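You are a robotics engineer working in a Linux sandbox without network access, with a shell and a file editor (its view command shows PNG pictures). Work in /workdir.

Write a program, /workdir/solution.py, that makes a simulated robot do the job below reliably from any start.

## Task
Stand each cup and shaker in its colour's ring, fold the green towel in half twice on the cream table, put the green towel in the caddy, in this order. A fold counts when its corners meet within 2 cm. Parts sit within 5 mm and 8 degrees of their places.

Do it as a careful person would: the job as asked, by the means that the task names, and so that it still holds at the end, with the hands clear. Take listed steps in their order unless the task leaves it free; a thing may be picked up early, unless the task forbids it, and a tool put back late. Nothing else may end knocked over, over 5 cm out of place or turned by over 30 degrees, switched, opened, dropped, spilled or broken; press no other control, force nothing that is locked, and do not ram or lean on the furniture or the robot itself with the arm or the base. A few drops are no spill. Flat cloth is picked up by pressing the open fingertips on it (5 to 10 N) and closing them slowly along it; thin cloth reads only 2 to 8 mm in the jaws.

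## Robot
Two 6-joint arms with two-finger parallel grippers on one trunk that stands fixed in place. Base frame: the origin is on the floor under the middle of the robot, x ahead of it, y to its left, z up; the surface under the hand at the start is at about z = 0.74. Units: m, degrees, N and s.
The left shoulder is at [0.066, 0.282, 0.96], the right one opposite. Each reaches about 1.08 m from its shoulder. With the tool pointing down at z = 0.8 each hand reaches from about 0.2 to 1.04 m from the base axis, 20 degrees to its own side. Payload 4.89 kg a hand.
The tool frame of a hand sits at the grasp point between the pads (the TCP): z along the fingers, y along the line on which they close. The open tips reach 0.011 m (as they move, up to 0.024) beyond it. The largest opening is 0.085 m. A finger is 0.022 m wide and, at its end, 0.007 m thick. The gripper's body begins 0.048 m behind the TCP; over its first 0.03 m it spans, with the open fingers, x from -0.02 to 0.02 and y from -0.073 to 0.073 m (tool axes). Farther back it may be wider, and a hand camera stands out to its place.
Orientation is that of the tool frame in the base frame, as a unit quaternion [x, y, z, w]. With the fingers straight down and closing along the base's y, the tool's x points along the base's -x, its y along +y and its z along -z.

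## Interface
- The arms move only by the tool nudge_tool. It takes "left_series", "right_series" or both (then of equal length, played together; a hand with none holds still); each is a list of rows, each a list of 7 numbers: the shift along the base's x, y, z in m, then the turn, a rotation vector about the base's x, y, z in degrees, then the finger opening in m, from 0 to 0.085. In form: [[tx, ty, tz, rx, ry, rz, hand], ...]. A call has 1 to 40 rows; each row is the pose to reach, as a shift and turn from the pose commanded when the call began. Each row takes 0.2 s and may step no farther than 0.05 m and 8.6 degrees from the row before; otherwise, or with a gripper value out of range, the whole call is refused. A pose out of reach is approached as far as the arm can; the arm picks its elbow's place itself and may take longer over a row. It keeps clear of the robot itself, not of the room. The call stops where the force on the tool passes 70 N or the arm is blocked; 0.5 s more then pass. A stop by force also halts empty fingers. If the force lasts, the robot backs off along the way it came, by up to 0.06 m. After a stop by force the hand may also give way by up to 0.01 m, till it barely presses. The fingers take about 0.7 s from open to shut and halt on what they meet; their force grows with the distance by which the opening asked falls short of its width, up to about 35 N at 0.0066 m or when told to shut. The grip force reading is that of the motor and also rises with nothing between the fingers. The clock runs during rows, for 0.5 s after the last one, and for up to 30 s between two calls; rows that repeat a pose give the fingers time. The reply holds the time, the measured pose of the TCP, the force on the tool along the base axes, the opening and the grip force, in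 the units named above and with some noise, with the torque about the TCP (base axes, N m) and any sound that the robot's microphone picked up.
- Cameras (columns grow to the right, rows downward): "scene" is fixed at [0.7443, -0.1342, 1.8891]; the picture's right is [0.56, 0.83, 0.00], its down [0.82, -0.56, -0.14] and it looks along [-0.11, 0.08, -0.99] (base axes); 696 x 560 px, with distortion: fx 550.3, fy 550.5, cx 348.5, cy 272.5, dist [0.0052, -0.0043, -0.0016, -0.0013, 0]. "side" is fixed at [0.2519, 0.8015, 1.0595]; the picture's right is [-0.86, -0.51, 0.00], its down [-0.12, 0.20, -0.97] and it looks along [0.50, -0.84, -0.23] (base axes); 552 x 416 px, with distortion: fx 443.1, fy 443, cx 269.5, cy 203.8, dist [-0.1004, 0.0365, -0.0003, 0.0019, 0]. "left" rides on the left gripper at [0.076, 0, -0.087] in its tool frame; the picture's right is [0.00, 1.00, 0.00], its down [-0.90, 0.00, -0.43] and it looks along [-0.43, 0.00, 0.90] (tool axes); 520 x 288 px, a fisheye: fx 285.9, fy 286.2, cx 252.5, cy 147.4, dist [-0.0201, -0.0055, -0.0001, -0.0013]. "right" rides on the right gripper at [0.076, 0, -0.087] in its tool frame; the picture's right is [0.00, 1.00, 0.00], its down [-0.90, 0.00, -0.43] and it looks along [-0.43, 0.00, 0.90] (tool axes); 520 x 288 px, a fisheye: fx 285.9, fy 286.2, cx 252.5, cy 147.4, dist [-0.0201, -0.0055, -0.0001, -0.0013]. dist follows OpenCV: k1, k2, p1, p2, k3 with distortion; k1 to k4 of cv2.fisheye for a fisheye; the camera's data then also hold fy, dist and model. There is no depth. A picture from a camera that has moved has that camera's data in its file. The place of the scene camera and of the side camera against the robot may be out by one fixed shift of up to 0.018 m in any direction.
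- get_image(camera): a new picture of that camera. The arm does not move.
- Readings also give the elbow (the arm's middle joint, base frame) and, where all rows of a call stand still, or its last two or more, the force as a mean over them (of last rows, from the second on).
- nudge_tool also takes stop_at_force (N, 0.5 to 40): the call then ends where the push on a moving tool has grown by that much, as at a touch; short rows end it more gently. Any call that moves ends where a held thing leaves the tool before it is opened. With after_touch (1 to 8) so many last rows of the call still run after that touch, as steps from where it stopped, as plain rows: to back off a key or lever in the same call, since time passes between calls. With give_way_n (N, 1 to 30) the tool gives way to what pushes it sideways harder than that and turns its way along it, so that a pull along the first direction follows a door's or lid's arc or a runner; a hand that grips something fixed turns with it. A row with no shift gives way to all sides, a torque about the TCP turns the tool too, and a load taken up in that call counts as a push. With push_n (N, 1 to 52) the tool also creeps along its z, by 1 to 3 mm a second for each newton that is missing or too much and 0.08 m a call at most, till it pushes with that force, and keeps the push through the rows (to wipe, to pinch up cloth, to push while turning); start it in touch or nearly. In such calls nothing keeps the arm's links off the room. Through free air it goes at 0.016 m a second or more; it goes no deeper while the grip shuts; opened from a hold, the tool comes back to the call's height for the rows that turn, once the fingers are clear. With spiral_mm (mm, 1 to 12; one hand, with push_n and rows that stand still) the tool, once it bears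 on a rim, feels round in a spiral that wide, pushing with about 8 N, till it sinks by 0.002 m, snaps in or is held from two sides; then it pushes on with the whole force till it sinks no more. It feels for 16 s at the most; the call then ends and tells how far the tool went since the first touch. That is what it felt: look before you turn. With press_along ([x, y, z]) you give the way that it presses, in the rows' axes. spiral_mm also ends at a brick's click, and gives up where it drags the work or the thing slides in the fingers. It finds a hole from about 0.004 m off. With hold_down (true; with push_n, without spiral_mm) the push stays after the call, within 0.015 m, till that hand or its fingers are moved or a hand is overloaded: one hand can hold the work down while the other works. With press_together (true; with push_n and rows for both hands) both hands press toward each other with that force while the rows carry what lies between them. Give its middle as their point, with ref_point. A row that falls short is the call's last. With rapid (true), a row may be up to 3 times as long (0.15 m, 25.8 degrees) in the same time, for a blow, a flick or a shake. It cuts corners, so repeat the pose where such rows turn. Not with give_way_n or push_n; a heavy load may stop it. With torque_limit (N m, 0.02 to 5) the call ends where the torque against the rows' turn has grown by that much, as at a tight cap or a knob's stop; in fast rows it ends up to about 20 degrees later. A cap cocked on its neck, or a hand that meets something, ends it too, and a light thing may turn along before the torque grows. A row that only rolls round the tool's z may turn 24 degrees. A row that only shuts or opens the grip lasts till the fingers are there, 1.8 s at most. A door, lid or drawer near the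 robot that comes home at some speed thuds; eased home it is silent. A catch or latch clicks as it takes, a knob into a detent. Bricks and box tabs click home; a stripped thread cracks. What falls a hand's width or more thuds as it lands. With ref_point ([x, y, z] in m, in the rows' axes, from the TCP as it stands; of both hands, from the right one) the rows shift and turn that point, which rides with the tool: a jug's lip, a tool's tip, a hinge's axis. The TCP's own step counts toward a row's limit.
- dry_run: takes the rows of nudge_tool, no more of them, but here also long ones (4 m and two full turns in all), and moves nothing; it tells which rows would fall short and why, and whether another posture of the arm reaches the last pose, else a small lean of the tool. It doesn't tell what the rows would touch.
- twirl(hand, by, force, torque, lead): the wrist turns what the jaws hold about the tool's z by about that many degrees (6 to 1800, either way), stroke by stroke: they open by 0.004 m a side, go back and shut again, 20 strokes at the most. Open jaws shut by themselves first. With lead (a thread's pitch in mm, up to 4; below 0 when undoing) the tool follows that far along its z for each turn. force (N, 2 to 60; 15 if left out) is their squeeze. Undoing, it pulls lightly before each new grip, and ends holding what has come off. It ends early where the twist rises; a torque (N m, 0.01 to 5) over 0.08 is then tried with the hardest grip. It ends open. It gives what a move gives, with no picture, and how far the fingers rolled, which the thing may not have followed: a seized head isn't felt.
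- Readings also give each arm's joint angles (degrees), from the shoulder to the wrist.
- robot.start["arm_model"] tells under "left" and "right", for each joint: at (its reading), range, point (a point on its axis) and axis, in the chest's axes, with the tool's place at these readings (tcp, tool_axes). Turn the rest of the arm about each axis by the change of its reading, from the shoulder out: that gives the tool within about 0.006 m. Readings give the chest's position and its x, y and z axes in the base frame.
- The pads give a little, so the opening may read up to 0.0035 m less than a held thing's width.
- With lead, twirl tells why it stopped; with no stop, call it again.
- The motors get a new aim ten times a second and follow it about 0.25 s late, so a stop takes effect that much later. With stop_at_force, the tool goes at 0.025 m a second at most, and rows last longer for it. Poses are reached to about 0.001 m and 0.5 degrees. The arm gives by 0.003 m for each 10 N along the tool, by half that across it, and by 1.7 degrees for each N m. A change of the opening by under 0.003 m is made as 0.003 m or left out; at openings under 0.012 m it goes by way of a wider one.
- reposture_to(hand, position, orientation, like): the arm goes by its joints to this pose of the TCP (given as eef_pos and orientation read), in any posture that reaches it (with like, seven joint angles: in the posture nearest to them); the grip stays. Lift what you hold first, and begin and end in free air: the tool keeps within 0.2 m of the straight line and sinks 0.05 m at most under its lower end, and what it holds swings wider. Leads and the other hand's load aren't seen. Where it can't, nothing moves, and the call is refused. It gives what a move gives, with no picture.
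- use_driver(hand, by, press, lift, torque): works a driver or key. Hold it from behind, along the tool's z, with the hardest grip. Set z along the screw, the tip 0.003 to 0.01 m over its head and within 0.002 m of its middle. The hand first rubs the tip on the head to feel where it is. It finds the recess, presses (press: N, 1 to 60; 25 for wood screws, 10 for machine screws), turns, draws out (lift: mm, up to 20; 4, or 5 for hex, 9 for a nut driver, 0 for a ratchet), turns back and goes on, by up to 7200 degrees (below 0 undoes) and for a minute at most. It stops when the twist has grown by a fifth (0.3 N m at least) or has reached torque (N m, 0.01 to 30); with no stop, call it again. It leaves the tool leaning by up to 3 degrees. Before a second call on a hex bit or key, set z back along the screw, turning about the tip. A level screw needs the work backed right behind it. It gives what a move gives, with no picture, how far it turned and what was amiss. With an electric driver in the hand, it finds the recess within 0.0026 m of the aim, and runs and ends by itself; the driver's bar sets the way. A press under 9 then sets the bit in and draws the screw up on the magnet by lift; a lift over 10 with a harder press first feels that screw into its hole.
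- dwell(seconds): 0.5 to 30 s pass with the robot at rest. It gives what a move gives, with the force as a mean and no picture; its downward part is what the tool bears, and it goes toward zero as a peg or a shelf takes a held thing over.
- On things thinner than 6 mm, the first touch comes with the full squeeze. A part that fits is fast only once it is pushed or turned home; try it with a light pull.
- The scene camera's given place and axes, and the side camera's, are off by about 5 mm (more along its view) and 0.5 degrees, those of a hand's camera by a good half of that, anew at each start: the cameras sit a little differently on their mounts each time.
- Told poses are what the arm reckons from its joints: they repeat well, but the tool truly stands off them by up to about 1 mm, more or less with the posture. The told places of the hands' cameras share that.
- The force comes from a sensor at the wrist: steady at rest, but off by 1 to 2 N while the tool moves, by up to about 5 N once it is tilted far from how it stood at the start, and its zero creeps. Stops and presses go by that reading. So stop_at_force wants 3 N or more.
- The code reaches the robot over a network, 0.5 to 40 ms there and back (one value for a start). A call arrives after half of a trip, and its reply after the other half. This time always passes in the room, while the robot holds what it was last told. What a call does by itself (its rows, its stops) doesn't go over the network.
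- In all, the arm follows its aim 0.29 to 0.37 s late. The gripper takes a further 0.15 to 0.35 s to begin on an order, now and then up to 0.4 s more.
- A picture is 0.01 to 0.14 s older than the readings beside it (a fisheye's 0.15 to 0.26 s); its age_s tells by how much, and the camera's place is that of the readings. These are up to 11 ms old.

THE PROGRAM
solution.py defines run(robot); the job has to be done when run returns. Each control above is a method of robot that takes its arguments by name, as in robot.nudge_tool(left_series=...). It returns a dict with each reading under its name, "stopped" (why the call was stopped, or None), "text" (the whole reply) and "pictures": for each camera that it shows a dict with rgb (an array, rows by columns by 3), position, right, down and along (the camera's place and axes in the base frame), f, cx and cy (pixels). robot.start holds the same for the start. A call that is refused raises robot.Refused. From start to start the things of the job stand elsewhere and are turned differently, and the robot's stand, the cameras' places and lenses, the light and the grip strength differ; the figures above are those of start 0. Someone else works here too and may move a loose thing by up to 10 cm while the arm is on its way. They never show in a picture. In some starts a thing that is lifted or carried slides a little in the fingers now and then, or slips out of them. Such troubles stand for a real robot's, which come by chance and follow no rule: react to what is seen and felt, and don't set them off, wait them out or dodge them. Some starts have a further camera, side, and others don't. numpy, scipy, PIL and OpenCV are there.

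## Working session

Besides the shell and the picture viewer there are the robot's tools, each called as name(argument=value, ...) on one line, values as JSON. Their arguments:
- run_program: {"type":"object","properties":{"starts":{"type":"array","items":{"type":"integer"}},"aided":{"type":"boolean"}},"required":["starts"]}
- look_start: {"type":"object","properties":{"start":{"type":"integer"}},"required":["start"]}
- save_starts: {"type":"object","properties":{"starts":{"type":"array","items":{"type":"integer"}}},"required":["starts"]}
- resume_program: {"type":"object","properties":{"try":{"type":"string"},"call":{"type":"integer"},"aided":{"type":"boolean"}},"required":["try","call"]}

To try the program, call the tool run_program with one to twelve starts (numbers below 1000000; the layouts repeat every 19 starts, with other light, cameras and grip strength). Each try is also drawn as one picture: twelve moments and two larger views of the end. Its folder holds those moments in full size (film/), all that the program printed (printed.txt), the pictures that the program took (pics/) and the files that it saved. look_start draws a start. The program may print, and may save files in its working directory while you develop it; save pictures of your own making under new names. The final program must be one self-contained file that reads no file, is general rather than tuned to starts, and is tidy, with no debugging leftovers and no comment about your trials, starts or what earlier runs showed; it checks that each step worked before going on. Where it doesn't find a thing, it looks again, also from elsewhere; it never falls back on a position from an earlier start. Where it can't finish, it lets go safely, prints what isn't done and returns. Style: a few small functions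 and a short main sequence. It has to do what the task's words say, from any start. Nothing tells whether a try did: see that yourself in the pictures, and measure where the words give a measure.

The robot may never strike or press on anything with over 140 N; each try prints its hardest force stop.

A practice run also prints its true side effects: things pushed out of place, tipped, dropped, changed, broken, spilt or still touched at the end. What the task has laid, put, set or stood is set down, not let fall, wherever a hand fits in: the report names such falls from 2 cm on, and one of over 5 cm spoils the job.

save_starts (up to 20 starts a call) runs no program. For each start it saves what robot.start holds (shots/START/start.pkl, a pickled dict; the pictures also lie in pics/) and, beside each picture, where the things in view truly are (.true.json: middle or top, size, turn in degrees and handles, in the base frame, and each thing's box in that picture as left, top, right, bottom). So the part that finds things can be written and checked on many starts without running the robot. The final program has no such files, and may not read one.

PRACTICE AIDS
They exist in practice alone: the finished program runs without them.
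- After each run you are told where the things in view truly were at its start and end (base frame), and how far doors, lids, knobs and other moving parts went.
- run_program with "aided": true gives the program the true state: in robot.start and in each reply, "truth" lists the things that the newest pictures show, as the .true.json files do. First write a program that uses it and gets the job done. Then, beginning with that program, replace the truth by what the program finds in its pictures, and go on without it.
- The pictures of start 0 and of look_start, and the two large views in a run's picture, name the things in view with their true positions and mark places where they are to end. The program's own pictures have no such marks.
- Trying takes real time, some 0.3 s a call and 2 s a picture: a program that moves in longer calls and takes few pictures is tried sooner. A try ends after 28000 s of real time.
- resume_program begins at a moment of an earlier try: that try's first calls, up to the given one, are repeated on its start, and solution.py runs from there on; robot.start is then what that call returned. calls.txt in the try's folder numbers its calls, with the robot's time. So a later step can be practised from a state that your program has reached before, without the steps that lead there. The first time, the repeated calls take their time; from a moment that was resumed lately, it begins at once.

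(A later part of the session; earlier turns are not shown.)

run_program(starts=[190,191,192,193,194,195,196,197,198,199,200,201])

```text
start 190: the program ran to its end; ended at 754 s after 376 calls; force stops 0; side effects: none; picture: runs/036_start190/film.png
truly, at the start (base frame, m): red picnic cup middle [0.746, 0.391, 0.783], turned -90.0 degrees; yellow picnic cup middle [0.576, 0.391, 0.783], turned -90.0 degrees; blue picnic cup middle [0.885, 0.379, 0.78], turned 60.0 degrees; orange picnic cup middle [0.661, 0.391, 0.783], turned -90.0 degrees; salt shaker middle [0.726, 0.213, 0.756], turned -1.0 degrees; pepper shaker middle [0.842, 0.274, 0.784], turned 76.0 degrees; herb shaker middle [0.576, 0.306, 0.784], turned -90.0 degrees; spice shaker middle [0.778, 0.325, 0.784], turned 13.0 degrees; green towel middle [0.666, 0.052, 0.762], its own corners [[0.666, 0.12, 0.741], [0.765, -0.012, 0.743], [0.693, 0.018, 0.794], [0.605, 0.182, 0.741]], 24% lying open; cream table top [0.639, -0.039, 0.74], turned 90.0 degrees; caddy top [0.642, -0.429, 0.746], turned -90.0 degrees; cup board middle [0.704, 0.351, 0.744], turned -90.0 degrees; caddy middle [0.704, -0.429, 0.758], turned -90.0 degrees
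truly, at the end (base frame, m): red picnic cup middle [0.844, -0.325, 0.781], turned 135.0 degrees; yellow picnic cup middle [0.843, -0.393, 0.781], turned -149.0 degrees; blue picnic cup middle [0.844, -0.463, 0.781], turned -92.0 degrees; orange picnic cup middle [0.843, -0.532, 0.781], turned 135.0 degrees; salt shaker middle [0.779, -0.324, 0.782], turned -72.0 degrees; pepper shaker middle [0.779, -0.394, 0.782], turned 17.0 degrees; herb shaker middle [0.779, -0.463, 0.782], turned 180.0 degrees; spice shaker middle [0.779, -0.533, 0.782], turned -93.0 degrees; green towel middle [0.642, -0.438, 0.749], its own corners [[0.562, -0.329, 0.754], [0.551, -0.33, 0.751], [0.552, -0.328, 0.749], [0.562, -0.323, 0.748]], 26% lying open; cream table top [0.639, -0.039, 0.74], turned 90.0 degrees; caddy top [0.642, -0.429, 0.746], turned -90.0 degrees; cup board middle [0.704, 0.351, 0.744], turned -90.0 degrees; caddy middle [0.704, -0.429, 0.758], turned -90.0 degrees; green outlet valve middle [0.689, 0.665, 0.757], turned -90.0 degrees
Done.

start 191: the program ran to its end; ended at 839 s after 413 calls; force stops 0; side effects: none; picture: runs/036_start191/film.png
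truly, at the start (base frame, m): red picnic cup middle [0.777, 0.386, 0.783], turned -91.0 degrees; yellow picnic cup middle [0.607, 0.389, 0.783], turned -91.0 degrees; blue picnic cup middle [0.862, 0.384, 0.783], turned -91.0 degrees; orange picnic cup middle [0.698, 0.364, 0.783], turned 80.0 degrees; salt shaker middle [0.69, 0.303, 0.784], turned -91.0 degrees; pepper shaker middle [0.864, 0.27, 0.784], turned -142.0 degrees; herb shaker middle [0.632, 0.297, 0.784], turned -155.0 degrees; spice shaker middle [0.796, 0.313, 0.784], turned 156.0 degrees; green towel middle [0.699, -0.051, 0.763], its own corners [[0.741, 0.027, 0.741], [0.79, -0.123, 0.742], [0.714, -0.108, 0.81], [0.62, 0.072, 0.742]], 24% lying open; cream table top [0.639, -0.039, 0.74], turned 90.0 degrees; caddy top [0.642, -0.429, 0.746], turned -90.0 degrees; caddy middle [0.704, -0.429, 0.758], turned -90.0 degrees; cup board middle [0.734, 0.347, 0.744], turned -91.0 degrees
truly, at the end (base frame, m): red picnic cup middle [0.844, -0.322, 0.781], turned -151.0 degrees; yellow picnic cup middle [0.846, -0.393, 0.781], turned 120.0 degrees; blue picnic cup middle [0.846, -0.461, 0.781], turned 119.0 degrees; orange picnic cup middle [0.845, -0.53, 0.781], turned -130.0 degrees; salt shaker middle [0.779, -0.322, 0.782], turned -136.0 degrees; pepper shaker middle [0.779, -0.392, 0.782], turned 128.0 degrees; herb shaker middle [0.78, -0.461, 0.782], turned 115.0 degrees; spice shaker middle [0.781, -0.531, 0.782], turned 36.0 degrees; green towel middle [0.644, -0.453, 0.752], its own corners [[0.567, -0.348, 0.753], [0.554, -0.347, 0.751], [0.556, -0.34, 0.749], [0.56, -0.339, 0.747]], 24% lying open; cream table top [0.639, -0.039, 0.74], turned 90.0 degrees; caddy top [0.643, -0.428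, 0.746], turned -90.0 degrees; caddy middle [0.705, -0.428, 0.758], turned -90.0 degrees; cup board middle [0.734, 0.347, 0.744], turned -91.0 degrees; green outlet valve middle [0.689, 0.665, 0.757], turned -90.0 degrees
Trying again: the yellow cup was not gripped
Done.

start 192: the program ran to its end; ended at 755 s after 357 calls; force stops 0; side effects: none; picture: runs/036_start192/film.png
truly, at the start (base frame, m): red picnic cup middle [0.702, 0.319, 0.783], turned -93.0 degrees; yellow picnic cup middle [0.532, 0.327, 0.783], turned -93.0 degrees; blue picnic cup middle [0.773, 0.338, 0.783], turned 85.0 degrees; orange picnic cup middle [0.617, 0.323, 0.783], turned -93.0 degrees; salt shaker middle [0.582, 0.249, 0.784], turned -10.0 degrees; pepper shaker middle [0.787, 0.21, 0.784], turned 5.0 degrees; herb shaker middle [0.528, 0.242, 0.784], turned -93.0 degrees; spice shaker middle [0.721, 0.255, 0.784], turned 70.0 degrees; green towel middle [0.665, -0.093, 0.762], its own corners [[0.695, -0.024, 0.741], [0.749, -0.178, 0.744], [0.688, -0.137, 0.783], [0.649, 0.045, 0.741]], 25% lying open; cream table top [0.589, -0.139, 0.74], turned 90.0 degrees; caddy top [0.592, -0.529, 0.746], turned -90.0 degrees; cup board middle [0.658, 0.281, 0.744], turned -93.0 degrees; caddy middle [0.654, -0.529, 0.758], turned -90.0 degrees
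truly, at the end (base frame, m): red picnic cup middle [0.792, -0.422, 0.781], turned 161.0 degrees; yellow picnic cup middle [0.793, -0.494, 0.781], turned 177.0 degrees; blue picnic cup middle [0.793, -0.563, 0.781], turned -65.0 degrees; orange picnic cup middle [0.793, -0.632, 0.781], turned 146.0 degrees; salt shaker middle [0.729, -0.424, 0.782], turned -70.0 degrees; pepper shaker middle [0.729, -0.494, 0.782], turned -25.0 degrees; herb shaker middle [0.728, -0.562, 0.782], turned 177.0 degrees; spice shaker middle [0.729, -0.632, 0.782], turned -21.0 degrees; green towel middle [0.603, -0.539, 0.751], its own corners [[0.529, -0.429, 0.756], [0.52, -0.428, 0.75], [0.522, -0.421, 0.749], [0.526, -0.418, 0.747]], 25% lying open; cream table top [0.589, -0.139, 0.74], turned 90.0 degrees; caddy top [0.592, -0.529, 0.746], turned -90.0 degrees; cup board middle [0.658, 0.281, 0.744], turned -93.0 degrees; caddy middle [0.654, -0.529, 0.758], turned -90.0 degrees; green outlet valve middle [0.639, 0.565, 0.757], turned -90.0 degrees; chrome valve cover middle [0.709, 0.565, 0.759], turned -90.0 degrees; yellow ball cage middle [0.639, 0.645, 0.759], turned -90.0 degrees
Trying again: the yellow cup was not gripped
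Done.

start 193: the program ran to its end; ended at 968 s after 482 calls; force stops 0; side effects: none; picture: runs/036_start193/film.png
truly, at the start (base frame, m): red picnic cup middle [0.744, 0.344, 0.781], turned 112.0 degrees; yellow picnic cup middle [0.576, 0.343, 0.781], turned 170.0 degrees; blue picnic cup middle [0.864, 0.287, 0.783], turned -81.0 degrees; orange picnic cup middle [0.661, 0.291, 0.783], turned -90.0 degrees; salt shaker middle [0.627, 0.222, 0.784], turned -13.0 degrees; pepper shaker middle [0.831, 0.206, 0.784], turned -90.0 degrees; herb shaker middle [0.592, 0.115, 0.756], turned 0.0 degrees; spice shaker middle [0.78, 0.112, 0.756], turned -178.0 degrees; green towel middle [0.731, -0.136, 0.762], its own corners [[0.741, -0.062, 0.746], [0.825, -0.203, 0.746], [0.761, -0.186, 0.793], [0.697, -0.008, 0.741]], 22% lying open; cream table top [0.639, -0.139, 0.74], turned 90.0 degrees; caddy top [0.642, -0.529, 0.746], turned -90.0 degrees; cup board middle [0.704, 0.251, 0.744], turned -90.0 degrees; caddy middle [0.704, -0.529, 0.758], turned -90.0 degrees; green outlet valve middle [0.689, 0.565, 0.757], turned -90.0 degrees; chrome valve cover middle [0.759, 0.565, 0.759], turned -90.0 degrees
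truly, at the end (base frame, m): red picnic cup middle [0.842, -0.422, 0.781], turned -7.0 degrees; yellow picnic cup middle [0.841, -0.492, 0.781], turned 75.0 degrees; blue picnic cup middle [0.843, -0.56, 0.781], turned 151.0 degrees; orange picnic cup middle [0.843, -0.631, 0.781], turned 136.0 degrees; salt shaker middle [0.777, -0.422, 0.782], turned -73.0 degrees; pepper shaker middle [0.778, -0.491, 0.782], turned -121.0 degrees; herb shaker middle [0.778, -0.561, 0.782], turned 108.0 degrees; spice shaker middle [0.778, -0.631, 0.782], turned 79.0 degrees; green towel middle [0.652, -0.54, 0.749], its own corners [[0.571, -0.422, 0.748], [0.576, -0.422, 0.747], [0.579, -0.428, 0.758], [0.569, -0.426, 0.752]], 26% lying open; cream table top [0.639, -0.139, 0.74], turned 90.0 degrees; caddy top [0.641, -0.528, 0.746], turned -90.0 degrees; cup board middle [0.704, 0.251, 0.744], turned -90.0 degrees; caddy middle [0.703, -0.528, 0.758], turned -90.0 degrees; green outlet valve middle [0.689, 0.565, 0.757], turned -90.0 degrees
Trying again: the red cup was not gripped
Trying again: the green shaker slipped
Trying again: the green shaker slipped
Done.

start 194: the program ran to its end; ended at 1985 s after 973 calls; force stops 0; side effects: none; picture: runs/036_start194/film.png
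truly, at the start (base frame, m): red picnic cup middle [0.746, 0.291, 0.783], turned -90.0 degrees; yellow picnic cup middle [0.576, 0.291, 0.783], turned -90.0 degrees; blue picnic cup middle [0.854, 0.274, 0.783], turned -73.0 degrees; orange picnic cup middle [0.661, 0.291, 0.783], turned -90.0 degrees; salt shaker middle [0.635, 0.118, 0.756], turned 180.0 degrees; pepper shaker middle [0.863, 0.12, 0.756], turned 0.0 degrees; herb shaker middle [0.535, 0.096, 0.776], turned -54.0 degrees; spice shaker middle [0.7, 0.209, 0.784], turned 36.0 degrees; green towel middle [0.712, -0.085, 0.762], its own corners [[0.694, -0.012, 0.748], [0.825, -0.098, 0.743], [0.756, -0.181, 0.759], [0.578, -0.002, 0.741]], 24% lying open; cream table top [0.639, -0.139, 0.74], turned 90.0 degrees; caddy top [0.642, -0.529, 0.746], turned -90.0 degrees; cup board middle [0.704, 0.251, 0.744], turned -90.0 degrees; caddy middle [0.704, -0.529, 0.758], turned -90.0 degrees
truly, at the end (base frame, m): red picnic cup middle [0.843, -0.423, 0.781], turned -180.0 degrees; yellow picnic cup middle [0.842, -0.494, 0.781], turned -150.0 degrees; blue picnic cup middle [0.844, -0.562, 0.781], turned 152.0 degrees; orange picnic cup middle [0.843, -0.632, 0.781], turned 145.0 degrees; salt shaker middle [0.779, -0.423, 0.782], turned 131.0 degrees; pepper shaker middle [0.779, -0.495, 0.782], turned 176.0 degrees; herb shaker middle [0.778, -0.563, 0.782], turned -113.0 degrees; spice shaker middle [0.778, -0.632, 0.782], turned -79.0 degrees; green towel middle [0.476, -0.148, 0.76], its own corners [[0.581, -0.052, 0.746], [0.456, -0.289, 0.748], [0.441, -0.288, 0.742], [0.504, -0.133, 0.762]], 18% lying open; cream table top [0.639, -0.139, 0.74], turned 90.0 degrees; caddy top [0.642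, -0.529, 0.746], turned -90.0 degrees; cup board middle [0.704, 0.251, 0.744], turned -90.0 degrees; caddy middle [0.704, -0.529, 0.758], turned -90.0 degrees; green outlet valve middle [0.689, 0.565, 0.757], turned -90.0 degrees
Trying again: the purple shaker slipped
Trying again: the towel slipped
Trying again: the towel is tangled
Trying again: the towel's corners do not meet
Trying again: the towel's corners do not meet
Trying again: the towel is tangled
Trying again: the towel is tangled
Stopped: the towel could not be folded and stowed
Not done: the towel is not folded and in the caddy

start 195: the program ran to its end; ended at 813 s after 412 calls; force stops 0; side effects: none; picture: runs/036_start195/film.png
truly, at the start (base frame, m): red picnic cup middle [0.745, 0.447, 0.78], turned -172.0 degrees; yellow picnic cup middle [0.621, 0.416, 0.783], turned 117.0 degrees; blue picnic cup middle [0.842, 0.447, 0.78], turned 84.0 degrees; orange picnic cup middle [0.731, 0.355, 0.783], turned 177.0 degrees; salt shaker middle [0.798, 0.376, 0.784], turned -165.0 degrees; pepper shaker middle [0.803, 0.211, 0.756], turned 1.0 degrees; herb shaker middle [0.482, 0.288, 0.756], turned -90.0 degrees; spice shaker middle [0.737, 0.225, 0.756], turned 2.0 degrees; green towel middle [0.708, -0.006, 0.759], its own corners [[0.734, 0.066, 0.741], [0.815, -0.035, 0.745], [0.74, -0.05, 0.791], [0.621, 0.097, 0.742]], 24% lying open; cream table top [0.639, -0.039, 0.74], turned 90.0 degrees; caddy top [0.642, -0.429, 0.746], turned -90.0 degrees; cup board middle [0.704, 0.351, 0.744], turned -90.0 degrees
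truly, at the end (base frame, m): red picnic cup middle [0.841, -0.319, 0.781], turned 52.0 degrees; yellow picnic cup middle [0.84, -0.388, 0.781], turned 41.0 degrees; blue picnic cup middle [0.843, -0.458, 0.781], turned -79.0 degrees; orange picnic cup middle [0.843, -0.528, 0.781], turned 55.0 degrees; salt shaker middle [0.776, -0.319, 0.782], turned 150.0 degrees; pepper shaker middle [0.777, -0.389, 0.782], turned -140.0 degrees; herb shaker middle [0.776, -0.459, 0.782], turned 169.0 degrees; spice shaker middle [0.778, -0.529, 0.782], turned -71.0 degrees; green towel middle [0.642, -0.45, 0.752], its own corners [[0.572, -0.332, 0.757], [0.562, -0.334, 0.749], [0.563, -0.332, 0.747], [0.57, -0.33, 0.747]], 24% lying open; cream table top [0.639, -0.039, 0.74], turned 90.0 degrees; caddy top [0.639, -0.426, 0.746], turned -90.0 degrees; cup board middle [0.704, 0.351, 0.744], turned -90.0 degrees; caddy middle [0.701, -0.426, 0.758], turned -90.0 degrees; green outlet valve middle [0.689, 0.665, 0.757], turned -90.0 degrees
Done.

start 196: the program ran to its end; ended at 2330 s after 1104 calls; force stops 0; side effects: none; picture: runs/036_start196/film.png
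truly, at the start (base frame, m): red picnic cup middle [0.752, 0.282, 0.783], turned 172.0 degrees; yellow picnic cup middle [0.597, 0.221, 0.783], turned -82.0 degrees; blue picnic cup middle [0.849, 0.258, 0.783], turned -82.0 degrees; orange picnic cup middle [0.681, 0.234, 0.783], turned -82.0 degrees; salt shaker middle [0.721, 0.122, 0.784], turned 34.0 degrees; pepper shaker middle [0.877, 0.199, 0.784], turned 68.0 degrees; herb shaker middle [0.781, 0.209, 0.784], turned -1.0 degrees; spice shaker middle [0.812, 0.161, 0.784], turned -55.0 degrees; green towel middle [0.725, -0.101, 0.762], its own corners [[0.782, -0.037, 0.741], [0.8, -0.18, 0.745], [0.739, -0.14, 0.799], [0.705, 0.039, 0.741]], 24% lying open; cream table top [0.639, -0.189, 0.74], turned 90.0 degrees; caddy top [0.642, -0.579, 0.746], turned -90.0 degrees; cup board middle [0.729, 0.2, 0.744], turned -82.0 degrees; caddy middle [0.704, -0.579, 0.758], turned -90.0 degrees; green outlet valve middle [0.689, 0.515, 0.757], turned -90.0 degrees; chrome valve cover middle [0.759, 0.515, 0.759], turned -90.0 degrees
truly, at the end (base frame, m): red picnic cup middle [0.84, -0.472, 0.781], turned -79.0 degrees; yellow picnic cup middle [0.842, -0.544, 0.781], turned -142.0 degrees; blue picnic cup middle [0.841, -0.612, 0.781], turned 158.0 degrees; orange picnic cup middle [0.839, -0.684, 0.781], turned 172.0 degrees; salt shaker middle [0.777, -0.473, 0.782], turned -11.0 degrees; pepper shaker middle [0.775, -0.543, 0.782], turned 32.0 degrees; herb shaker middle [0.777, -0.611, 0.782], turned -62.0 degrees; spice shaker middle [0.775, -0.681, 0.782], turned -176.0 degrees; green towel middle [0.631, -0.586, 0.75], its own corners [[0.548, -0.47, 0.747], [0.546, -0.492, 0.747], [0.536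, -0.486, 0.762], [0.565, -0.499, 0.768]], 27% lying open; cream table top [0.639, -0.189, 0.74], turned 90.0 degrees; caddy top [0.638, -0.576, 0.746], turned -91.0 degrees; caddy middle [0.7, -0.576, 0.758], turned -91.0 degrees; cup board middle [0.729, 0.2, 0.744], turned -82.0 degrees; green outlet valve middle [0.689, 0.515, 0.757], turned -90.0 degrees
Trying again: the red cup slipped
Trying again: the red cup is not where it was
Trying again: the towel's corners do not meet
Trying again: the towel's corners do not meet
Trying again: the towel is tangled
Trying again: the towel's corners do not meet
Done.

start 197: the program ran to its end; ended at 846 s after 420 calls; force stops 0; side effects: none; picture: runs/036_start197/film.png
truly, at the start (base frame, m): red picnic cup middle [0.701, 0.466, 0.783], turned 30.0 degrees; yellow picnic cup middle [0.526, 0.441, 0.783], turned -90.0 degrees; blue picnic cup middle [0.831, 0.431, 0.781], turned 49.0 degrees; orange picnic cup middle [0.611, 0.495, 0.78], turned -111.0 degrees; salt shaker middle [0.686, 0.332, 0.784], turned -58.0 degrees; pepper shaker middle [0.775, 0.266, 0.756], turned 180.0 degrees; herb shaker middle [0.544, 0.374, 0.784], turned -179.0 degrees; spice shaker middle [0.694, 0.39, 0.784], turned -166.0 degrees; green towel middle [0.692, 0.011, 0.76], its own corners [[0.713, 0.078, 0.746], [0.797, -0.039, 0.744], [0.724, -0.025, 0.786], [0.614, 0.132, 0.741]], 26% lying open; cream table top [0.589, 0.011, 0.74], turned 90.0 degrees; caddy top [0.592, -0.379, 0.746], turned -90.0 degrees; cup board middle [0.654, 0.401, 0.744], turned -90.0 degrees; caddy middle [0.654, -0.379, 0.758], turned -90.0 degrees; green outlet valve middle [0.639, 0.715, 0.757], turned -90.0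 degrees; chrome valve cover middle [0.709, 0.715, 0.759], turned -90.0 degrees
truly, at the end (base frame, m): red picnic cup middle [0.79, -0.269, 0.781], turned -120.0 degrees; yellow picnic cup middle [0.79, -0.339, 0.781], turned 180.0 degrees; blue picnic cup middle [0.79, -0.407, 0.781], turned -103.0 degrees; orange picnic cup middle [0.79, -0.478, 0.781], turned -139.0 degrees; salt shaker middle [0.725, -0.267, 0.782], turned -119.0 degrees; pepper shaker middle [0.621, -0.304, 0.762], turned 118.0 degrees; herb shaker middle [0.726, -0.408, 0.782], turned 92.0 degrees; spice shaker middle [0.726, -0.477, 0.782], turned 59.0 degrees; green towel middle [0.692, 0.011, 0.76], its own corners [[0.713, 0.078, 0.746], [0.797, -0.039, 0.744], [0.724, -0.025, 0.786], [0.614, 0.132, 0.741]], 26% lying open; cream table top [0.589, 0.011, 0.74], turned 90.0 degrees; caddy top [0.586, -0.372, 0.746], turned -90.0 degrees; cup board middle [0.654, 0.401, 0.744], turned -90.0 degrees; caddy middle [0.648, -0.372, 0.758], turned -90.0 degrees; green outlet valve middle [0.639, 0.715, 0.757], turned -90.0 degrees; chrome valve cover middle [0.709, 0.715, 0.759], turned -90.0 degrees; yellow ball cage middle [0.639, 0.795, 0.759], turned -90.0 degrees
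Trying again: the black shaker slipped
Trying again: the black shaker was not gripped
Trying again: the arm was stopped on its way
Trying again: the black shaker was not gripped
Trying again: the arm was stopped on its way
Trying again: the arm was stopped on its way
Trying again: the black shaker was not gripped
Stopped: the arm was stopped on its way
Not done: the black shaker is not in its ring; the towel is not folded and in the caddy

start 198: the program ran to its end; ended at 874 s after 432 calls; force stops 0; side effects: none; picture: runs/036_start198/film.png
truly, at the start (base frame, m): red picnic cup middle [0.793, 0.394, 0.783], turned -7.0 degrees; yellow picnic cup middle [0.574, 0.413, 0.783], turned -13.0 degrees; blue picnic cup middle [0.868, 0.376, 0.783], turned -178.0 degrees; orange picnic cup middle [0.665, 0.443, 0.781], turned 66.0 degrees; salt shaker middle [0.627, 0.296, 0.784], turned 58.0 degrees; pepper shaker middle [0.831, 0.306, 0.784], turned -90.0 degrees; herb shaker middle [0.576, 0.306, 0.784], turned -90.0 degrees; spice shaker middle [0.759, 0.219, 0.756], turned -1.0 degrees; green towel middle [0.685, -0.034, 0.762], its own corners [[0.723, 0.029, 0.747], [0.756, -0.122, 0.742], [0.687, -0.1, 0.801], [0.649, 0.121, 0.741]], 24% lying open; cream table top [0.639, -0.039, 0.74], turned 90.0 degrees; caddy top [0.642, -0.429, 0.746], turned -90.0 degrees; cup board middle [0.704, 0.351, 0.744], turned -90.0 degrees; caddy middle [0.704, -0.429, 0.758], turned -90.0 degrees
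truly, at the end (base frame, m): red picnic cup middle [0.836, -0.322, 0.781], turned -163.0 degrees; yellow picnic cup middle [0.836, -0.391, 0.781], turned -70.0 degrees; blue picnic cup middle [0.837, -0.46, 0.781], turned 31.0 degrees; orange picnic cup middle [0.837, -0.531, 0.781], turned 39.0 degrees; salt shaker middle [0.772, -0.321, 0.782], turned 12.0 degrees; pepper shaker middle [0.77, -0.391, 0.782], turned 180.0 degrees; herb shaker middle [0.77, -0.46, 0.782], turned -168.0 degrees; spice shaker middle [0.773, -0.531, 0.782], turned -71.0 degrees; green towel middle [0.63, -0.434, 0.749], its own corners [[0.55, -0.324, 0.754], [0.539, -0.327, 0.75], [0.539, -0.324, 0.749], [0.549, -0.319, 0.748]], 26% lying open; cream table top [0.639, -0.039, 0.74], turned 90.0 degrees; caddy top [0.633, -0.427, 0.746], turned -90.0 degrees; cup board middle [0.704, 0.351, 0.744], turned -90.0 degrees; caddy middle [0.695, -0.426, 0.758], turned -90.0 degrees
Trying again: the purple shaker slipped
Done.

start 199: the program ran to its end; ended at 1006 s after 456 calls; force stops 0; side effects: none; picture: runs/036_start199/film.png
truly, at the start (base frame, m): red picnic cup middle [0.695, 0.433, 0.783], turned -87.0 degrees; yellow picnic cup middle [0.525, 0.425, 0.783], turned -87.0 degrees; blue picnic cup middle [0.829, 0.475, 0.781], turned 171.0 degrees; orange picnic cup middle [0.603, 0.463, 0.783], turned -147.0 degrees; salt shaker middle [0.583, 0.34, 0.784], turned 91.0 degrees; pepper shaker middle [0.805, 0.372, 0.784], turned -115.0 degrees; herb shaker middle [0.529, 0.34, 0.784], turned -87.0 degrees; spice shaker middle [0.666, 0.344, 0.784], turned 165.0 degrees; green towel middle [0.657, 0.007, 0.762], its own corners [[0.661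, 0.093, 0.741], [0.773, -0.023, 0.744], [0.706, -0.024, 0.791], [0.544, 0.117, 0.741]], 25% lying open; cream table top [0.589, 0.011, 0.74], turned 90.0 degrees; caddy top [0.592, -0.379, 0.746], turned -90.0 degrees; cup board middle [0.655, 0.391, 0.744], turned -87.0 degrees; caddy middle [0.654, -0.379, 0.758], turned -90.0 degrees
truly, at the end (base frame, m): red picnic cup middle [0.803, -0.27, 0.781], turned -92.0 degrees; yellow picnic cup middle [0.8, -0.341, 0.781], turned -153.0 degrees; blue picnic cup middle [0.8, -0.41, 0.781], turned 18.0 degrees; orange picnic cup middle [0.798, -0.481, 0.781], turned -162.0 degrees; salt shaker middle [0.739, -0.268, 0.782], turned 45.0 degrees; pepper shaker middle [0.737, -0.338, 0.782], turned 58.0 degrees; herb shaker middle [0.735, -0.411, 0.782], turned -170.0 degrees; spice shaker middle [0.733, -0.479, 0.782], turned 61.0 degrees; green towel middle [0.657, 0.007, 0.762], its own corners [[0.661, 0.093, 0.741], [0.773, -0.023, 0.744], [0.706, -0.024, 0.791], [0.544, 0.117, 0.741]], 25% lying open; cream table top [0.589, 0.011, 0.74], turned 90.0 degrees; caddy top [0.597, -0.371, 0.746], turned -91.0 degrees; cup board middle [0.655, 0.391, 0.744], turned -87.0 degrees; caddy middle [0.659, -0.373, 0.758], turned -91.0 degrees; green outlet valve middle [0.639, 0.715, 0.757], turned -90.0 degrees; chrome valve cover middle [0.709, 0.715, 0.759], turned -90.0 degrees
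Trying again: the black shaker did not go into its ring
Trying again: the black shaker did not go into its ring
Stopped: not found: white shaker
Not done: the white shaker is not in its ring; the towel is not folded and in the caddy

start 200: the program ran to its end; ended at 2272 s after 1084 calls; force stops 0; side effects: none; picture: runs/036_start200/film.png
truly, at the start (base frame, m): red picnic cup middle [0.695, 0.442, 0.783], turned -90.0 degrees; yellow picnic cup middle [0.525, 0.441, 0.783], turned -90.0 degrees; blue picnic cup middle [0.789, 0.471, 0.783], turned -133.0 degrees; orange picnic cup middle [0.61, 0.441, 0.783], turned -90.0 degrees; salt shaker middle [0.882, 0.325, 0.756], turned -93.0 degrees; pepper shaker middle [0.717, 0.382, 0.784], turned -81.0 degrees; herb shaker middle [0.526, 0.356, 0.784], turned -90.0 degrees; spice shaker middle [0.649, 0.272, 0.756], turned -1.0 degrees; green towel middle [0.649, 0.016, 0.761], its own corners [[0.634, 0.098, 0.741], [0.758, -0.014, 0.744], [0.685, -0.003, 0.789], [0.543, 0.124, 0.741]], 24% lying open; cream table top [0.589, 0.011, 0.74], turned 90.0 degrees; caddy top [0.592, -0.379, 0.746], turned -90.0 degrees; cup board middle [0.654, 0.401, 0.744], turned -90.0 degrees; caddy middle [0.654, -0.379, 0.758], turned -90.0 degrees
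truly, at the end (base frame, m): red picnic cup middle [0.792, -0.273, 0.781], turned -122.0 degrees; yellow picnic cup middle [0.791, -0.343, 0.781], turned -168.0 degrees; blue picnic cup middle [0.793, -0.413, 0.781], turned 29.0 degrees; orange picnic cup middle [0.793, -0.482, 0.781], turned 136.0 degrees; salt shaker middle [0.727, -0.274, 0.782], turned 153.0 degrees; pepper shaker middle [0.727, -0.342, 0.782], turned -145.0 degrees; herb shaker middle [0.728, -0.412, 0.782], turned -179.0 degrees; spice shaker middle [0.727, -0.482, 0.782], turned -162.0 degrees; green towel middle [0.474, -0.011, 0.756], its own corners [[0.473, -0.001, 0.765], [0.441, -0.132, 0.745], [0.472, -0.152, 0.747], [0.505, 0.05, 0.777]], 19% lying open; cream table top [0.589, 0.011, 0.74], turned 90.0 degrees; caddy top [0.59, -0.379, 0.746], turned -90.0 degrees; cup board middle [0.654, 0.401, 0.744], turned -90.0 degrees; caddy middle [0.652, -0.378, 0.758], turned -90.0 degrees; green outlet valve middle [0.639, 0.715, 0.757], turned -90.0 degrees; chrome valve cover middle [0.709, 0.715, 0.759], turned -90.0 degrees; yellow ball cage middle [0.639, 0.795, 0.759], turned -90.0 degrees
Trying again: the white shaker slipped
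Trying again: the arm was stopped on its way
Trying again: the towel's corners do not meet
Trying again: the towel's corners do not meet
Trying again: the towel's corners do not meet
Trying again: the towel is tangled
Trying again: the towel is tangled
Trying again: the towel is tangled
Stopped: the towel could not be folded and stowed
Not done: the towel is not folded and in the caddy

start 201: the program ran to its end; ended at 1098 s after 540 calls; force stops 0; side effects: none; picture: runs/036_start201/film.png
truly, at the start (base frame, m): red picnic cup middle [0.82, 0.471, 0.783], turned -138.0 degrees; yellow picnic cup middle [0.628, 0.439, 0.783], turned -89.0 degrees; blue picnic cup middle [0.917, 0.481, 0.783], turned -18.0 degrees; orange picnic cup middle [0.713, 0.441, 0.783], turned -89.0 degrees; salt shaker middle [0.692, 0.264, 0.756], turned 179.0 degrees; pepper shaker middle [0.865, 0.381, 0.784], turned 66.0 degrees; herb shaker middle [0.708, 0.379, 0.784], turned -110.0 degrees; spice shaker middle [0.766, 0.369, 0.784], turned -79.0 degrees; green towel middle [0.738, 0.013, 0.762], its own corners [[0.73, 0.093, 0.75], [0.852, 0.001, 0.743], [0.794, -0.029, 0.793], [0.619, 0.103, 0.741]], 24% lying open; cream table top [0.689, 0.011, 0.74], turned 90.0 degrees; caddy top [0.692, -0.379, 0.746], turned -90.0 degrees; caddy middle [0.754, -0.379, 0.758], turned -90.0 degrees; cup board middle [0.757, 0.401, 0.744], turned -89.0 degrees
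truly, at the end (base frame, m): red picnic cup middle [0.895, -0.274, 0.781], turned 130.0 degrees; yellow picnic cup middle [0.895, -0.344, 0.781], turned 86.0 degrees; blue picnic cup middle [0.894, -0.412, 0.781], turned -157.0 degrees; orange picnic cup middle [0.893, -0.482, 0.781], turned 76.0 degrees; salt shaker middle [0.829, -0.273, 0.782], turned 5.0 degrees; pepper shaker middle [0.828, -0.341, 0.782], turned -123.0 degrees; herb shaker middle [0.829, -0.411, 0.782], turned 156.0 degrees; spice shaker middle [0.829, -0.482, 0.782], turned 145.0 degrees; green towel middle [0.694, -0.396, 0.75], its own corners [[0.619, -0.283, 0.753], [0.608, -0.283, 0.75], [0.609, -0.284, 0.748], [0.618, -0.281, 0.747]], 25% lying open; cream table top [0.689, 0.011, 0.74], turned 90.0 degrees; caddy top [0.691, -0.375, 0.746], turned -91.0 degrees; cup board middle [0.757, 0.401, 0.744], turned -89.0 degrees; green outlet valve middle [0.739, 0.715, 0.757], turned -90.0 degrees
Trying again: the yellow cup slipped
Trying again: the red cup is not where it was
Trying again: the arm was stopped on its way
Trying again: the white shaker slipped
Done.
```

```bash
cd /workdir && ls -la --time-style=full-iso runs/036_start*/film.png | awk '{print $7,$9}' && ls runs/036_start197 runs/036_start197/pics | head -40; head -20 runs/036_start197/calls.txt | cut -c1-250
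```

```text
00:00:00.000000000 runs/036_start190/film.png
00:00:00.000000000 runs/036_start191/film.png
00:00:00.000000000 runs/036_start192/film.png
00:00:00.000000000 runs/036_start193/film.png
00:00:00.000000000 runs/036_start194/film.png
00:00:00.000000000 runs/036_start195/film.png
00:00:00.000000000 runs/036_start196/film.png
00:00:00.000000000 runs/036_start197/film.png
00:00:00.000000000 runs/036_start198/film.png
00:00:00.000000000 runs/036_start199/film.png
00:00:00.000000000 runs/036_start200/film.png
00:00:00.000000000 runs/036_start201/film.png
runs/036_start197:
calls.txt
film
film.png
pics
printed.txt
solution.py

runs/036_start197/pics:
000_left.json
000_left.png
000_right.json
000_right.png
000_scene.json
000_scene.png
000_side.json
000_side.png
003_scene.json
003_scene.png
006_right.json
006_right.png
010_scene.json
010_scene.png
014_left.json
014_left.png
018_left.json
018_left.png
022_left.json
022_left.png
028_right.json
028_right.png
037_right.json
037_right.png
045_right.json
045_right.png
051_left.json
051_left.png
062_left.json
062_left.png
070_left.json
1 2.6 s nudge_tool
2 3.6 s dwell
3 3.6 s get_image
4 7.0 s nudge_tool
5 8.0 s dwell
6 8.0 s get_image
7 10.9 s nudge_tool
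8 11.9 s dwell
9 12.0 s get_image
10 16.7 s nudge_tool
11 17.7 s dwell
12 17.7 s get_image
13 22.2 s nudge_tool
14 23.2 s dwell
15 23.2 s get_image
16 27.6 s nudge_tool
17 28.6 s dwell
18 28.6 s get_image
19 55.6 s nudge_tool
20 60.0 s nudge_tool
```

```bash
cd /workdir && cat src/handle.py src/room.py src/plan.py src/move.py
```

```text
# ---------------------------------------------------------------- moving cups and shakers

ORIGIN = pose((0, 0), 0)
SEEN, SEEN_IN_RING = 0.17, 0.11


def riding(piece, before, after):
    """Where a held piece is after the hand has gone from one pose to another."""
    turn = rotation(after) * rotation(before).inv()
    return replace(piece, centre=after[:3] + turn.apply(piece.centre - before[:3]), axis=turn.apply(piece.axis))


def taking(q, piece, goal):
    """Where the hand at q has to go to bring a held piece to goal."""
    turn = Rot.align_vectors([goal.axis], [piece.axis])[0]
    return pose_of(goal.centre + turn.apply(q[:3] - piece.centre), turn * rotation(q), q[6], q[5])


def holds(room, hand, piece):
    return abs(room.width(hand) - 2 * piece.radius + 0.0007) < 0.003


def spare_spot(room, piece):
    """A free place between the arms for setting the piece down and taking it anew."""
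    reach = np.min([norm(room.grid.xy - shoulder(h)[:2]) for h in HANDS], axis=0)
    taken = room.towel | (abs(reach - 0.61) > 0.31)
    for other in room.others(piece):
        taken |= norm(room.grid.xy - other.centre[:2]) < 0.03
    merit = np.minimum(room.clearance(taken), 0.13) - 0.1 * norm(room.grid.xy - room.table - (-0.22, 0))
    return room.grid.xy.reshape(-1, 2)[np.argmax(merit)]


def best_move(room, piece, shunned):
    """The cheapest next move for the piece: into its ring, or first to a spare spot, stood up or laid toward the robot."""
    clouds, spot = room.clouds(piece), spare_spot(room, piece)
    goals = (room.seated(piece), piece.resting(spot), piece.resting(spot, piece.lying(180)))
    leaves = {h: [grasps(h, goal, 0.01, room.table, clouds) for goal in goals] for h in HANDS}
    at_ring = min(leaves[h][0][1].min() for h in HANDS)
    waiting = np.inf if at_ring > IMPOSSIBLE and not room.in_caddy(piece.centre[:2]) else 0.0
    extras = (3.0 * (piece.tilt > 45) - min(at_ring, 5), 0.4 + waiting, 1.6 + waiting)
    moves = []
    for hand in HANDS:
        takes, take_cost = grasps(hand, piece, 0.022, room.table, clouds, shunned)
        for goal, (poses, leave_cost), extra in zip(goals, leaves[hand], extras):
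            cost = np.where(take_cost + leave_cost < IMPOSSIBLE, take_cost + leave_cost + extra, np.inf)
            moves.append((cost.min(), hand, piece, goal, takes[np.argmin(cost)], poses[np.argmin(cost)]))
    return min(moves, key=lambda move: move[0])


def look_closely(room, hand, piece):
    """The piece as the hand's camera now shows it."""
    score, seen = seen_at(piece, room.look(hand), room.others(piece))
    if score < (SEEN_IN_RING if piece.sunk else SEEN):
        raise Mishap(f"the {piece.name} is not where it was")
    return seen


def take(room, hand, piece, q):
    """Grips the piece in that pose; returns it as it would be with the hand at ORIGIN."""
    room.go(hand, 0.6 * hover(q) + 0.4 * q)
    if not room.go(hand, q, stop_at_force=6):
        room.grip([hand], 2 * piece.radius - 0.007)
    if room.at[hand][6] > 2 * piece.radius or not holds(room, hand, piece):
        let_go(room, hand, q[6])
        raise Mishap(f"the {piece.name} was not gripped")
    load = riding(piece, room.measured(hand), ORIGIN)
    return replace(load, centre=load.centre * (1, 0, 1), axis=unit(load.axis * (1, 0, 1)))


def let_go(room, hand, opening):
    room.grip([hand], opening)
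    room.go(hand, hover(room.at[hand]))


def low_route(room, hand, load, goal):
    """A way to over the goal that keeps the hand and its load as low as the things on the table allow."""
    corners = route(room.at[hand], over(goal), room.table)[:-1] or [over(room.at[hand]), over(goal)]
    poses = np.vstack([np.linspace(a, b, int(norm(b[:2] - a[:2]) / 0.04) + 2)[:-1] for a, b in zip(corners, corners[1:])] + corners[-1:])
    spheres = np.vstack([hand_spheres(goal[6]), np.pad(DOWN.apply(load.cloud()[::5]), ((0, 0), (0, 1)))])
    centres = poses[:, None, :3] + np.einsum("nij,kj->nki", rotation(poses).as_matrix(), spheres[:, :3])
    heap = at_height(room.grid.xy[room.towel], TABLE_Z + 0.05)
    things = cKDTree(np.vstack([heap, room.caddy.cloud(), *(other.cloud() for other in room.others(load))]))
    lifts = np.arange(0.05, -0.1, -0.01)
    moved = centres + lifts[:, None, None, None] * UP
    gaps = np.minimum(things.query(moved, distance_upper_bound=0.1)[0], moved[..., 2] - TABLE_Z) - spheres[:, 3]
    lowest = np.maximum(np.cumprod(gaps.min(axis=-1) > 0.022, axis=0).sum(axis=0) - 1, 0)
    return raised(poses, ndimage.maximum_filter1d(lifts[lowest], 5))


def bring(room, hand, load, goal):
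    """Carries the load to that pose of the hand, and feels its way down at the end."""
    goal = opened(goal, room.at[hand][6])
    for _ in range(3):
        stop = room.go(hand, *low_route(room, hand, load, goal)) or room.go(hand, goal, stop_at_force=5)
        if not holds(room, hand, load):
            raise Mishap(f"the {load.name} slipped")
        if "left the tool" not in (stop or ""):
            break
    if stop:
        raise Mishap("the arm was stopped on its way")


def look_in_hand(room, hand, load):
    """Measures how the load sits in the fingers, which it may have slid in; returns it and the view."""
    view, q = room.look(hand)[0], room.measured(hand)
    piece, (x, y, z) = riding(load, ORIGIN, q), rotation(q).as_matrix().T
    slides = Grid((0, 0), 0.012, 0.002).xy.reshape(-1, 2) @ (x, z)
    guesses = replace(piece, centre=piece.centre + slides, axis=np.tile(piece.axis, (len(slides), 1)))
    likely = np.argsort(-guesses.match([view], soft=True) * (1 - 0.3 * (norm(slides) / 0.012) ** 2))[:3]
    fits = [piece.moved(slide).fitted([view], 0.002 * np.array([x, z]), np.array([0.006 * y]), (4, 3, 2, 2)) for slide in slides[likely]]
    return riding(max(fits, key=lambda fit: fit.match([view])), q, ORIGIN), view


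def set_down(room, hand, load, goal):
    """Lowers the load onto goal till it bears; on the rim of a ring it feels round for the hole."""
    q = taking(room.at[hand], riding(load, ORIGIN, room.at[hand]), goal)
    room.go(hand, shifted(room.at[hand], q[:2] - room.at[hand][:2]), raised(q, room.at[hand][2] - q[2]), hold=1)
    stop = room.go(hand, raised(q, 0.005), step=0.003, stop_at_force=4)
    if stop and room.at[hand][2] > q[2] + 0.012 and room.in_caddy(goal.centre[:2]) and holds(room, hand, load):
        room.go(hand, room.at[hand], hold=2, push_n=8, spiral_mm=4, press_along=[0, 0, -1])
        room.at[hand] = room.measured(hand)
        stop = room.at[hand][2] > q[2] + 0.018
    if not stop:
        room.go(hand, raised(room.at[hand], q[2] - 0.008 - room.at[hand][2]), step=0.002, stop_at_force=4)
    if not holds(room, hand, load):
        raise Mishap(f"the {load.name} slipped")
    return room.at[hand][2] < q[2] + 0.009


def insert(room, hand, load, q):
    """Brings the load over its ring, measures both, and puts it in."""
    bring(room, hand, load, raised(q, 0.044))
    for _ in range(3):
        load, view = look_in_hand(room, hand, load)
        hidden = [riding(load, ORIGIN, room.at[hand]), *room.others(load)]
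        caddy, agreement = room.caddy.fitted([view.without([piece.cloud() for piece in hidden])])
        if agreement < 0.5:
            break
        room.caddy, above = caddy, room.at[hand]
        if set_down(room, hand, load, room.seated(load)):
            return
        room.go(hand, raised(room.at[hand], above[2] - room.at[hand][2]))
    raise Mishap(f"the {load.name} did not go into its ring")


def put_aside(room, hand, load):
    """Sets what the hand still holds down on a spare spot."""
    q = shifted(room.at[hand], spare_spot(room, load) - room.at[hand][:2])
    held = riding(load, ORIGIN, q)
    q = taking(q, held, held.resting(held.centre, held.axis))
    room.go(hand, *low_route(room, hand, load, raised(q, 0.02)))
    room.go(hand, raised(room.at[hand], q[2] - 0.01 - room.at[hand][2]), step=0.004, stop_at_force=4)
    let_go(room, hand, 2 * load.radius + 0.015)


def move_piece(room, hand, piece, goal, take_at, leave_at):
    """Takes the piece to its goal; if it turns out to lie differently, only notes that."""
    room.park(OTHER[hand])
    if room.travel(hand, hover(take_at)):
        raise Mishap("the arm was stopped on its way")
    seen = look_closely(room, hand, piece)
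    if norm(seen.centre - piece.centre) > 0.02 or seen.axis @ piece.axis < 0.93:
        return room.note(seen)
    load = take(room, hand, seen, taking(take_at, piece, seen))
    room.forget(piece)
    try:
        if goal.sunk:
            insert(room, hand, load, leave_at)
        else:
            bring(room, hand, load, raised(leave_at, 0.02))
            set_down(room, hand, look_in_hand(room, hand, load)[0], goal)
    except Mishap:
        if holds(room, hand, load):
            put_aside(room, hand, load)
        raise
    let_go(room, hand, leave_at[6])
    room.note(look_closely(room, hand, room.seated(piece) if goal.sunk else goal))


def check_rings(room):
    """Looks at the rings again, and notes which pieces stand in them."""
    locate_caddy(room)
    views = look_around(room, room.caddy.world(RINGS.mean(axis=0)), 0.2)
    for piece in [room.seated(piece) for piece in PIECES if views and piece.name not in room.loose]:
        room.forget(piece)
        if seen_at(piece, views, room.others())[0] > SEEN_IN_RING:
            room.note(piece)


def recover(room, hand, piece):
    """After a mishap: lifts the hand clear and forgets what may have been moved; returns where it happened."""
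    spot = room.at[hand][:2]
    for other in [piece] + [other for other in room.loose.values() if norm(other.centre[:2] - spot) < 0.25]:
        room.forget(other)
    room.go(hand, over(room.at[hand]))
    if norm(spot - room.caddy.centre) < 0.3:
        check_rings(room)
    return spot


def stand_pieces(room):
    """Moves cups and shakers, always the easiest next, until each is seen standing in its ring."""
    locate_caddy(room)
    hint, shunned, mishaps = None, [], Counter()
    for _ in range(60):
        locate_pieces(room, hint)
        if not room.loose:
            check_rings(room)
            if not room.missing():
                return
            hint = room.caddy.centre
            continue
        moves = [best_move(room, piece, shunned) for piece in room.loose.values()]
        cost, hand, piece, *move = min(moves, key=lambda m: m[0] + 1.0 * (m[2].kind == "shaker") + 0.3 * mishaps[m[2].name])
        try:
            if cost == np.inf:
                raise Mishap(f"no hand can get at the {piece.name}")
            move_piece(room, hand, piece, *move)
        except Mishap as mishap:
            mishaps[piece.name] += 1
            if mishaps[piece.name] > 7:
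                raise
            print("Trying again:", mishap)
            shunned.append(move[1])
            hint = recover(room, hand, piece)
    raise Failed("the cups and shakers do not stay where they are put")


# ---------------------------------------------------------------- what is where

class Room(Rig):
    """The robot with its cameras calibrated, and what is known about the things on the table."""

    def __init__(self, robot):
        super().__init__(robot)
        pictures = robot.start["pictures"]
        self.table = find_table(pictures["scene"])
        self.white = table_colours(pictures, self.table)
        self.mount = {h: find_mount([pictures[h]], [self.measured(h)]) for h in HANDS}
        self.grid = Grid(self.table, TABLE_HALF + 0.02, 0.005)
        self.board = self.towel = np.zeros(self.grid.xy.shape[:2], bool)
        self.caddy = self.rings = None
        self.loose, self.placed, self.pinches = {}, set(), {}
        self.folded = self.stowed = False

    def look(self, *cameras):
        views = []
        for camera, picture in zip(cameras, self.pictures(*cameras)):
            hands = {h: opened(self.measured(h), min(self.width(h), FULL_OPEN)) for h in HANDS}
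            if camera in HANDS:
                picture = mounted(picture, hands[camera], self.mount[camera])
            views.append(View(picture, self.white[camera], hands.values()))
        return views

    def travel(self, hand, goal):
        return self.go(hand, *route(self.at[hand], goal, self.table))

    def park(self, *hands):
        rests = {h: rest_pose(h, self.table) for h in hands}
        paths = {h: route(self.at[h], q, self.table) for h, q in rests.items() if norm(self.at[h][:3] - q[:3]) > 0.01}
        if paths:
            self.move(paths)

    def overview(self):
        self.park(*HANDS)
        views = self.look("scene")
        self.note_flat_things(views)
        return views

    def note_flat_things(self, views):
        """Keeps track of where the towel and the board lie."""
        seen = sum(self.grid.view(view.picture, view.clear, TABLE_Z) for view in views) > 0.99
        teal = overhead(self.grid, views, lambda view: view.likeness("board") * view.clear, TABLE_Z + 0.008) > 0.45
        self.towel = towel_mask(self.grid, views, TABLE_Z + 0.005)
        self.board = np.where(seen & ~self.towel, ndimage.binary_opening(teal, iterations=3), self.board)

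    def seated(self, piece):
        """The piece standing in its ring."""
        return replace(piece, sunk=PLATE_Z - CADDY_FLOOR).resting(self.caddy.world(RINGS[self.rings[piece.name]]), UP, PLATE_Z)

    def note(self, piece):
        self.forget(piece)
        if piece.tilt < 8 and norm((piece.centre - self.seated(piece).centre) * (1, 1, 0.5)) < 0.006:
            self.placed.add(piece.name)
        else:
            self.loose[piece.name] = replace(piece, sunk=0.0)

    def forget(self, piece):
        self.loose.pop(piece.name, None)
        self.placed.discard(piece.name)

    def missing(self):
        return [piece for piece in PIECES if piece.name not in self.loose and piece.name not in self.placed]

    def others(self, piece=None):
        known = [*self.loose.values(), *(self.seated(p) for p in PIECES if p.name in self.placed)]
        return [other for other in known if piece is None or other.name != piece.name]

    def clouds(self, piece=None):
        """What a hand has to keep clear of while it handles that piece, and by how much."""
        others = [other.cloud() for other in self.others(piece)]
        return [(cKDTree(self.caddy.cloud()), 0.004)] + ([(cKDTree(np.vstack(others)), 0.012)] if others else [])

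    def in_caddy(self, xy):
        return (abs(turned(xy - self.caddy.centre, -self.caddy.yaw)) < CADDY_HALF).all(axis=-1)

    def clearance(self, taken=False):
        """For each cell of the grid, how far it lies inside the free part of the table."""
        taken = taken | self.board | self.in_caddy(self.grid.xy) | (abs(self.grid.xy - self.table) > TABLE_HALF).any(axis=-1)
        return (ndimage.distance_transform_edt(~taken) - ndimage.distance_transform_edt(taken)) * self.grid.cell


def look_around(room, spot, distance=0.28, yaws=(-90, 0, 90)):
    """Views of that spot from several sides, by the nearer hand."""
    hand = "left" if spot[1] > room.table[1] else "right"
    room.park(OTHER[hand])
    views = []
    for yaw in sorted(yaws, key=lambda yaw: yaw * np.sign(room.at[hand][5] + 1e-3), reverse=True):
        q = view_pose(hand, at_height(spot, TABLE_Z + 0.025), distance, yaw, room.table)
        if q is not None and not room.travel(hand, q):
            views += room.look(hand)
    return views


def locate_caddy(room):
    """Finds the caddy in the overview and measures it from near by."""
    for distance in (0.25, 0.3, 0.2):
        rough = find_caddy(room.overview(), Grid(room.table, TABLE_HALF, 0.004), np.arange(-180, 180, 6))
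        views = look_around(room, rough.world(RINGS.mean(axis=0)), distance, [0])
        if views:
            room.caddy = find_caddy(views, Grid(rough.centre, 0.3, 0.004), rough.yaw + np.arange(-9, 10, 3))
            room.caddy, agreement = room.caddy.fitted([views[0].without([p.cloud() for p in room.others()])])
            if agreement > 0.6:
                room.rings = room.rings or room.caddy.ring_numbers(views[0])
                return
    raise Failed("the caddy's rings were not found")


def search_spots(room, hint):
    """Where to look for missing pieces: near the hint, where the overview shows their colours, then everywhere."""
    if hint is not None:
        yield hint
    views = room.overview()
    area = ~room.towel & ~room.in_caddy(room.grid.xy) & (abs(room.grid.xy - room.table) < TABLE_HALF - 0.02).all(axis=-1)
    spots = [spot for p in room.missing() if p.colour in HUES for spot in likely_spots(p.colour, views, room.grid, area, 1)]
    if spots:
        yield from [np.median(spots, axis=0), *spots]
    yield from (room.table + (x, y) for y in (0.42, 0.14, -0.14, -0.42) for x in (-0.22, 0.0, 0.22))


def locate_pieces(room, hint):
    """Looks until it is known where every cup and shaker is."""
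    visited = []
    for spot in search_spots(room, hint) if room.missing() else ():
        if any(norm(spot - other) < 0.06 for other in visited):
            continue
        visited.append(spot)
        views = look_around(room, spot)
        low, high = np.maximum(spot - 0.25, room.table - TABLE_HALF), np.minimum(spot + 0.25, room.table + TABLE_HALF)
        for piece in room.missing() if views else ():
            score, found = find_piece(piece, views, Grid((low + high) / 2, (high - low) / 2, 0.005), room.others())
            if score > 0.25:
                room.note(found)
        if not room.missing():
            return
    if room.missing():
        raise Failed("not found: " + ", ".join(piece.name for piece in room.missing()))


# ---------------------------------------------------------------- planning grasps

PITCHES = np.arange(-120, 121, 7.5)
SPINS = np.arange(0, 360, 15)


def hover(q):
    """Where the hand waits before a grasp, with the piece in view."""
    return shifted(q, 0.085 * unit(UP - rotation(q).apply(UP)))


def grasps(hand, piece, slack, table, clouds, shunned=()):
    """For each pitch of the tool against the piece's axis: the best pose round that axis and its cost."""
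    angles = np.stack(np.meshgrid(SPINS, PITCHES), axis=-1).reshape(-1, 2)
    turns = piece.frame() * Rot.from_euler("ZY", angles, degrees=True) * DOWN
    width = 2 * piece.radius
    spots = piece.centre + 0.009 * piece.axis - (tip_reach(width) - 0.008) * turns.apply(UP)
    poses = pose_of(spots, turns, min(width + slack, FULL_OPEN), facing(hand, piece.centre))
    cost = np.full(len(poses), 10 * IMPOSSIBLE)
    fit = norm(poses[:, 3:5]) < 61
    q = poses[fit]
    stages = (q, opened(q, width), raised(q, 0.03), (q + hover(q)) / 2, hover(q), over(q), over(hover(q)))
    if fit.any():
        cost[fit] = np.max([risk(hand, stage, table, clouds) for stage in stages], axis=0)
        cost[fit] += (norm(q[:, 3:5]) / 110) ** 2 + (abs(q[:, 5] - facing(hand, piece.centre)) / 500) ** 2
    for failed in shunned:
        cost += 0.3 * (norm(poses[:, :3] - failed[:3]) < 0.02) * ((turns * rotation(failed).inv()).magnitude() < 0.5)
    best = np.arange(len(PITCHES)) * len(SPINS) + cost.reshape(len(PITCHES), -1).argmin(axis=1)
    return poses[best], cost[best]


# ---------------------------------------------------------------- getting about

TRAVEL_Z = 0.905


def over(q):
    return raised(q, np.maximum(TRAVEL_Z - q[..., 2], 0))


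def route(start, goal, table):
    """Up, away from the walls, across and down."""
    def inside(q):
        xy = np.minimum(np.maximum(q[:2], table + (-1, 0.19 - TABLE_HALF[1])), table + (TABLE_HALF[0] - 0.17, 1))
        return shifted(q, xy - q[:2])
    if abs(goal[5] - start[5]) < 10 and norm(goal[:2] - start[:2]) < 0.05:
        return [goal]
    return [over(start), inside(over(start)), inside(over(goal)), over(goal), goal]


LEANS = np.array([(0, 0)] + [tilt * heading(a) for tilt in range(5, 70, 5) for a in range(0, 360, 15)])


def eased(hand, q, table, clouds=()):
    """The pose with as much more lean as the arm needs to reach it and to keep off the walls."""
    poses = np.tile(q, (len(LEANS), 1))
    poses[:, 3:5] += LEANS
    return poses[np.argmin(risk(hand, poses, table, clouds) + 0.012 * norm(LEANS) + IMPOSSIBLE * (norm(poses[:, 3:5]) > 66))]


def rest_pose(hand, table):
    return pose((0.42, table[1] + {"left": 0.48, "right": -0.32}[hand]), 1.0)


def view_pose(hand, target, distance, yaw, table):
    """A safe pose from which the hand's camera has the target in the clear part of its picture."""
    leans = [(0, 0)] + [tilt * heading(a) for tilt in (10, 20, 30, 40) for a in range(0, 360, 30)]
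    poses = np.array([pose(target, 0, yaw, FULL_OPEN, lean) for lean in leans])
    poses[:, :3] = target + rotation(poses).apply([0.15 * distance - 0.01, 0, -distance])
    poses[:, 5] = facing(hand, target) + np.clip(wrap(yaw - facing(hand, target)), -145, 145)
    cost = risk(hand, poses, table) + 0.01 * norm(poses[:, 3:5])
    return poses[np.argmin(cost)] if cost.min() < IMPOSSIBLE else None
```

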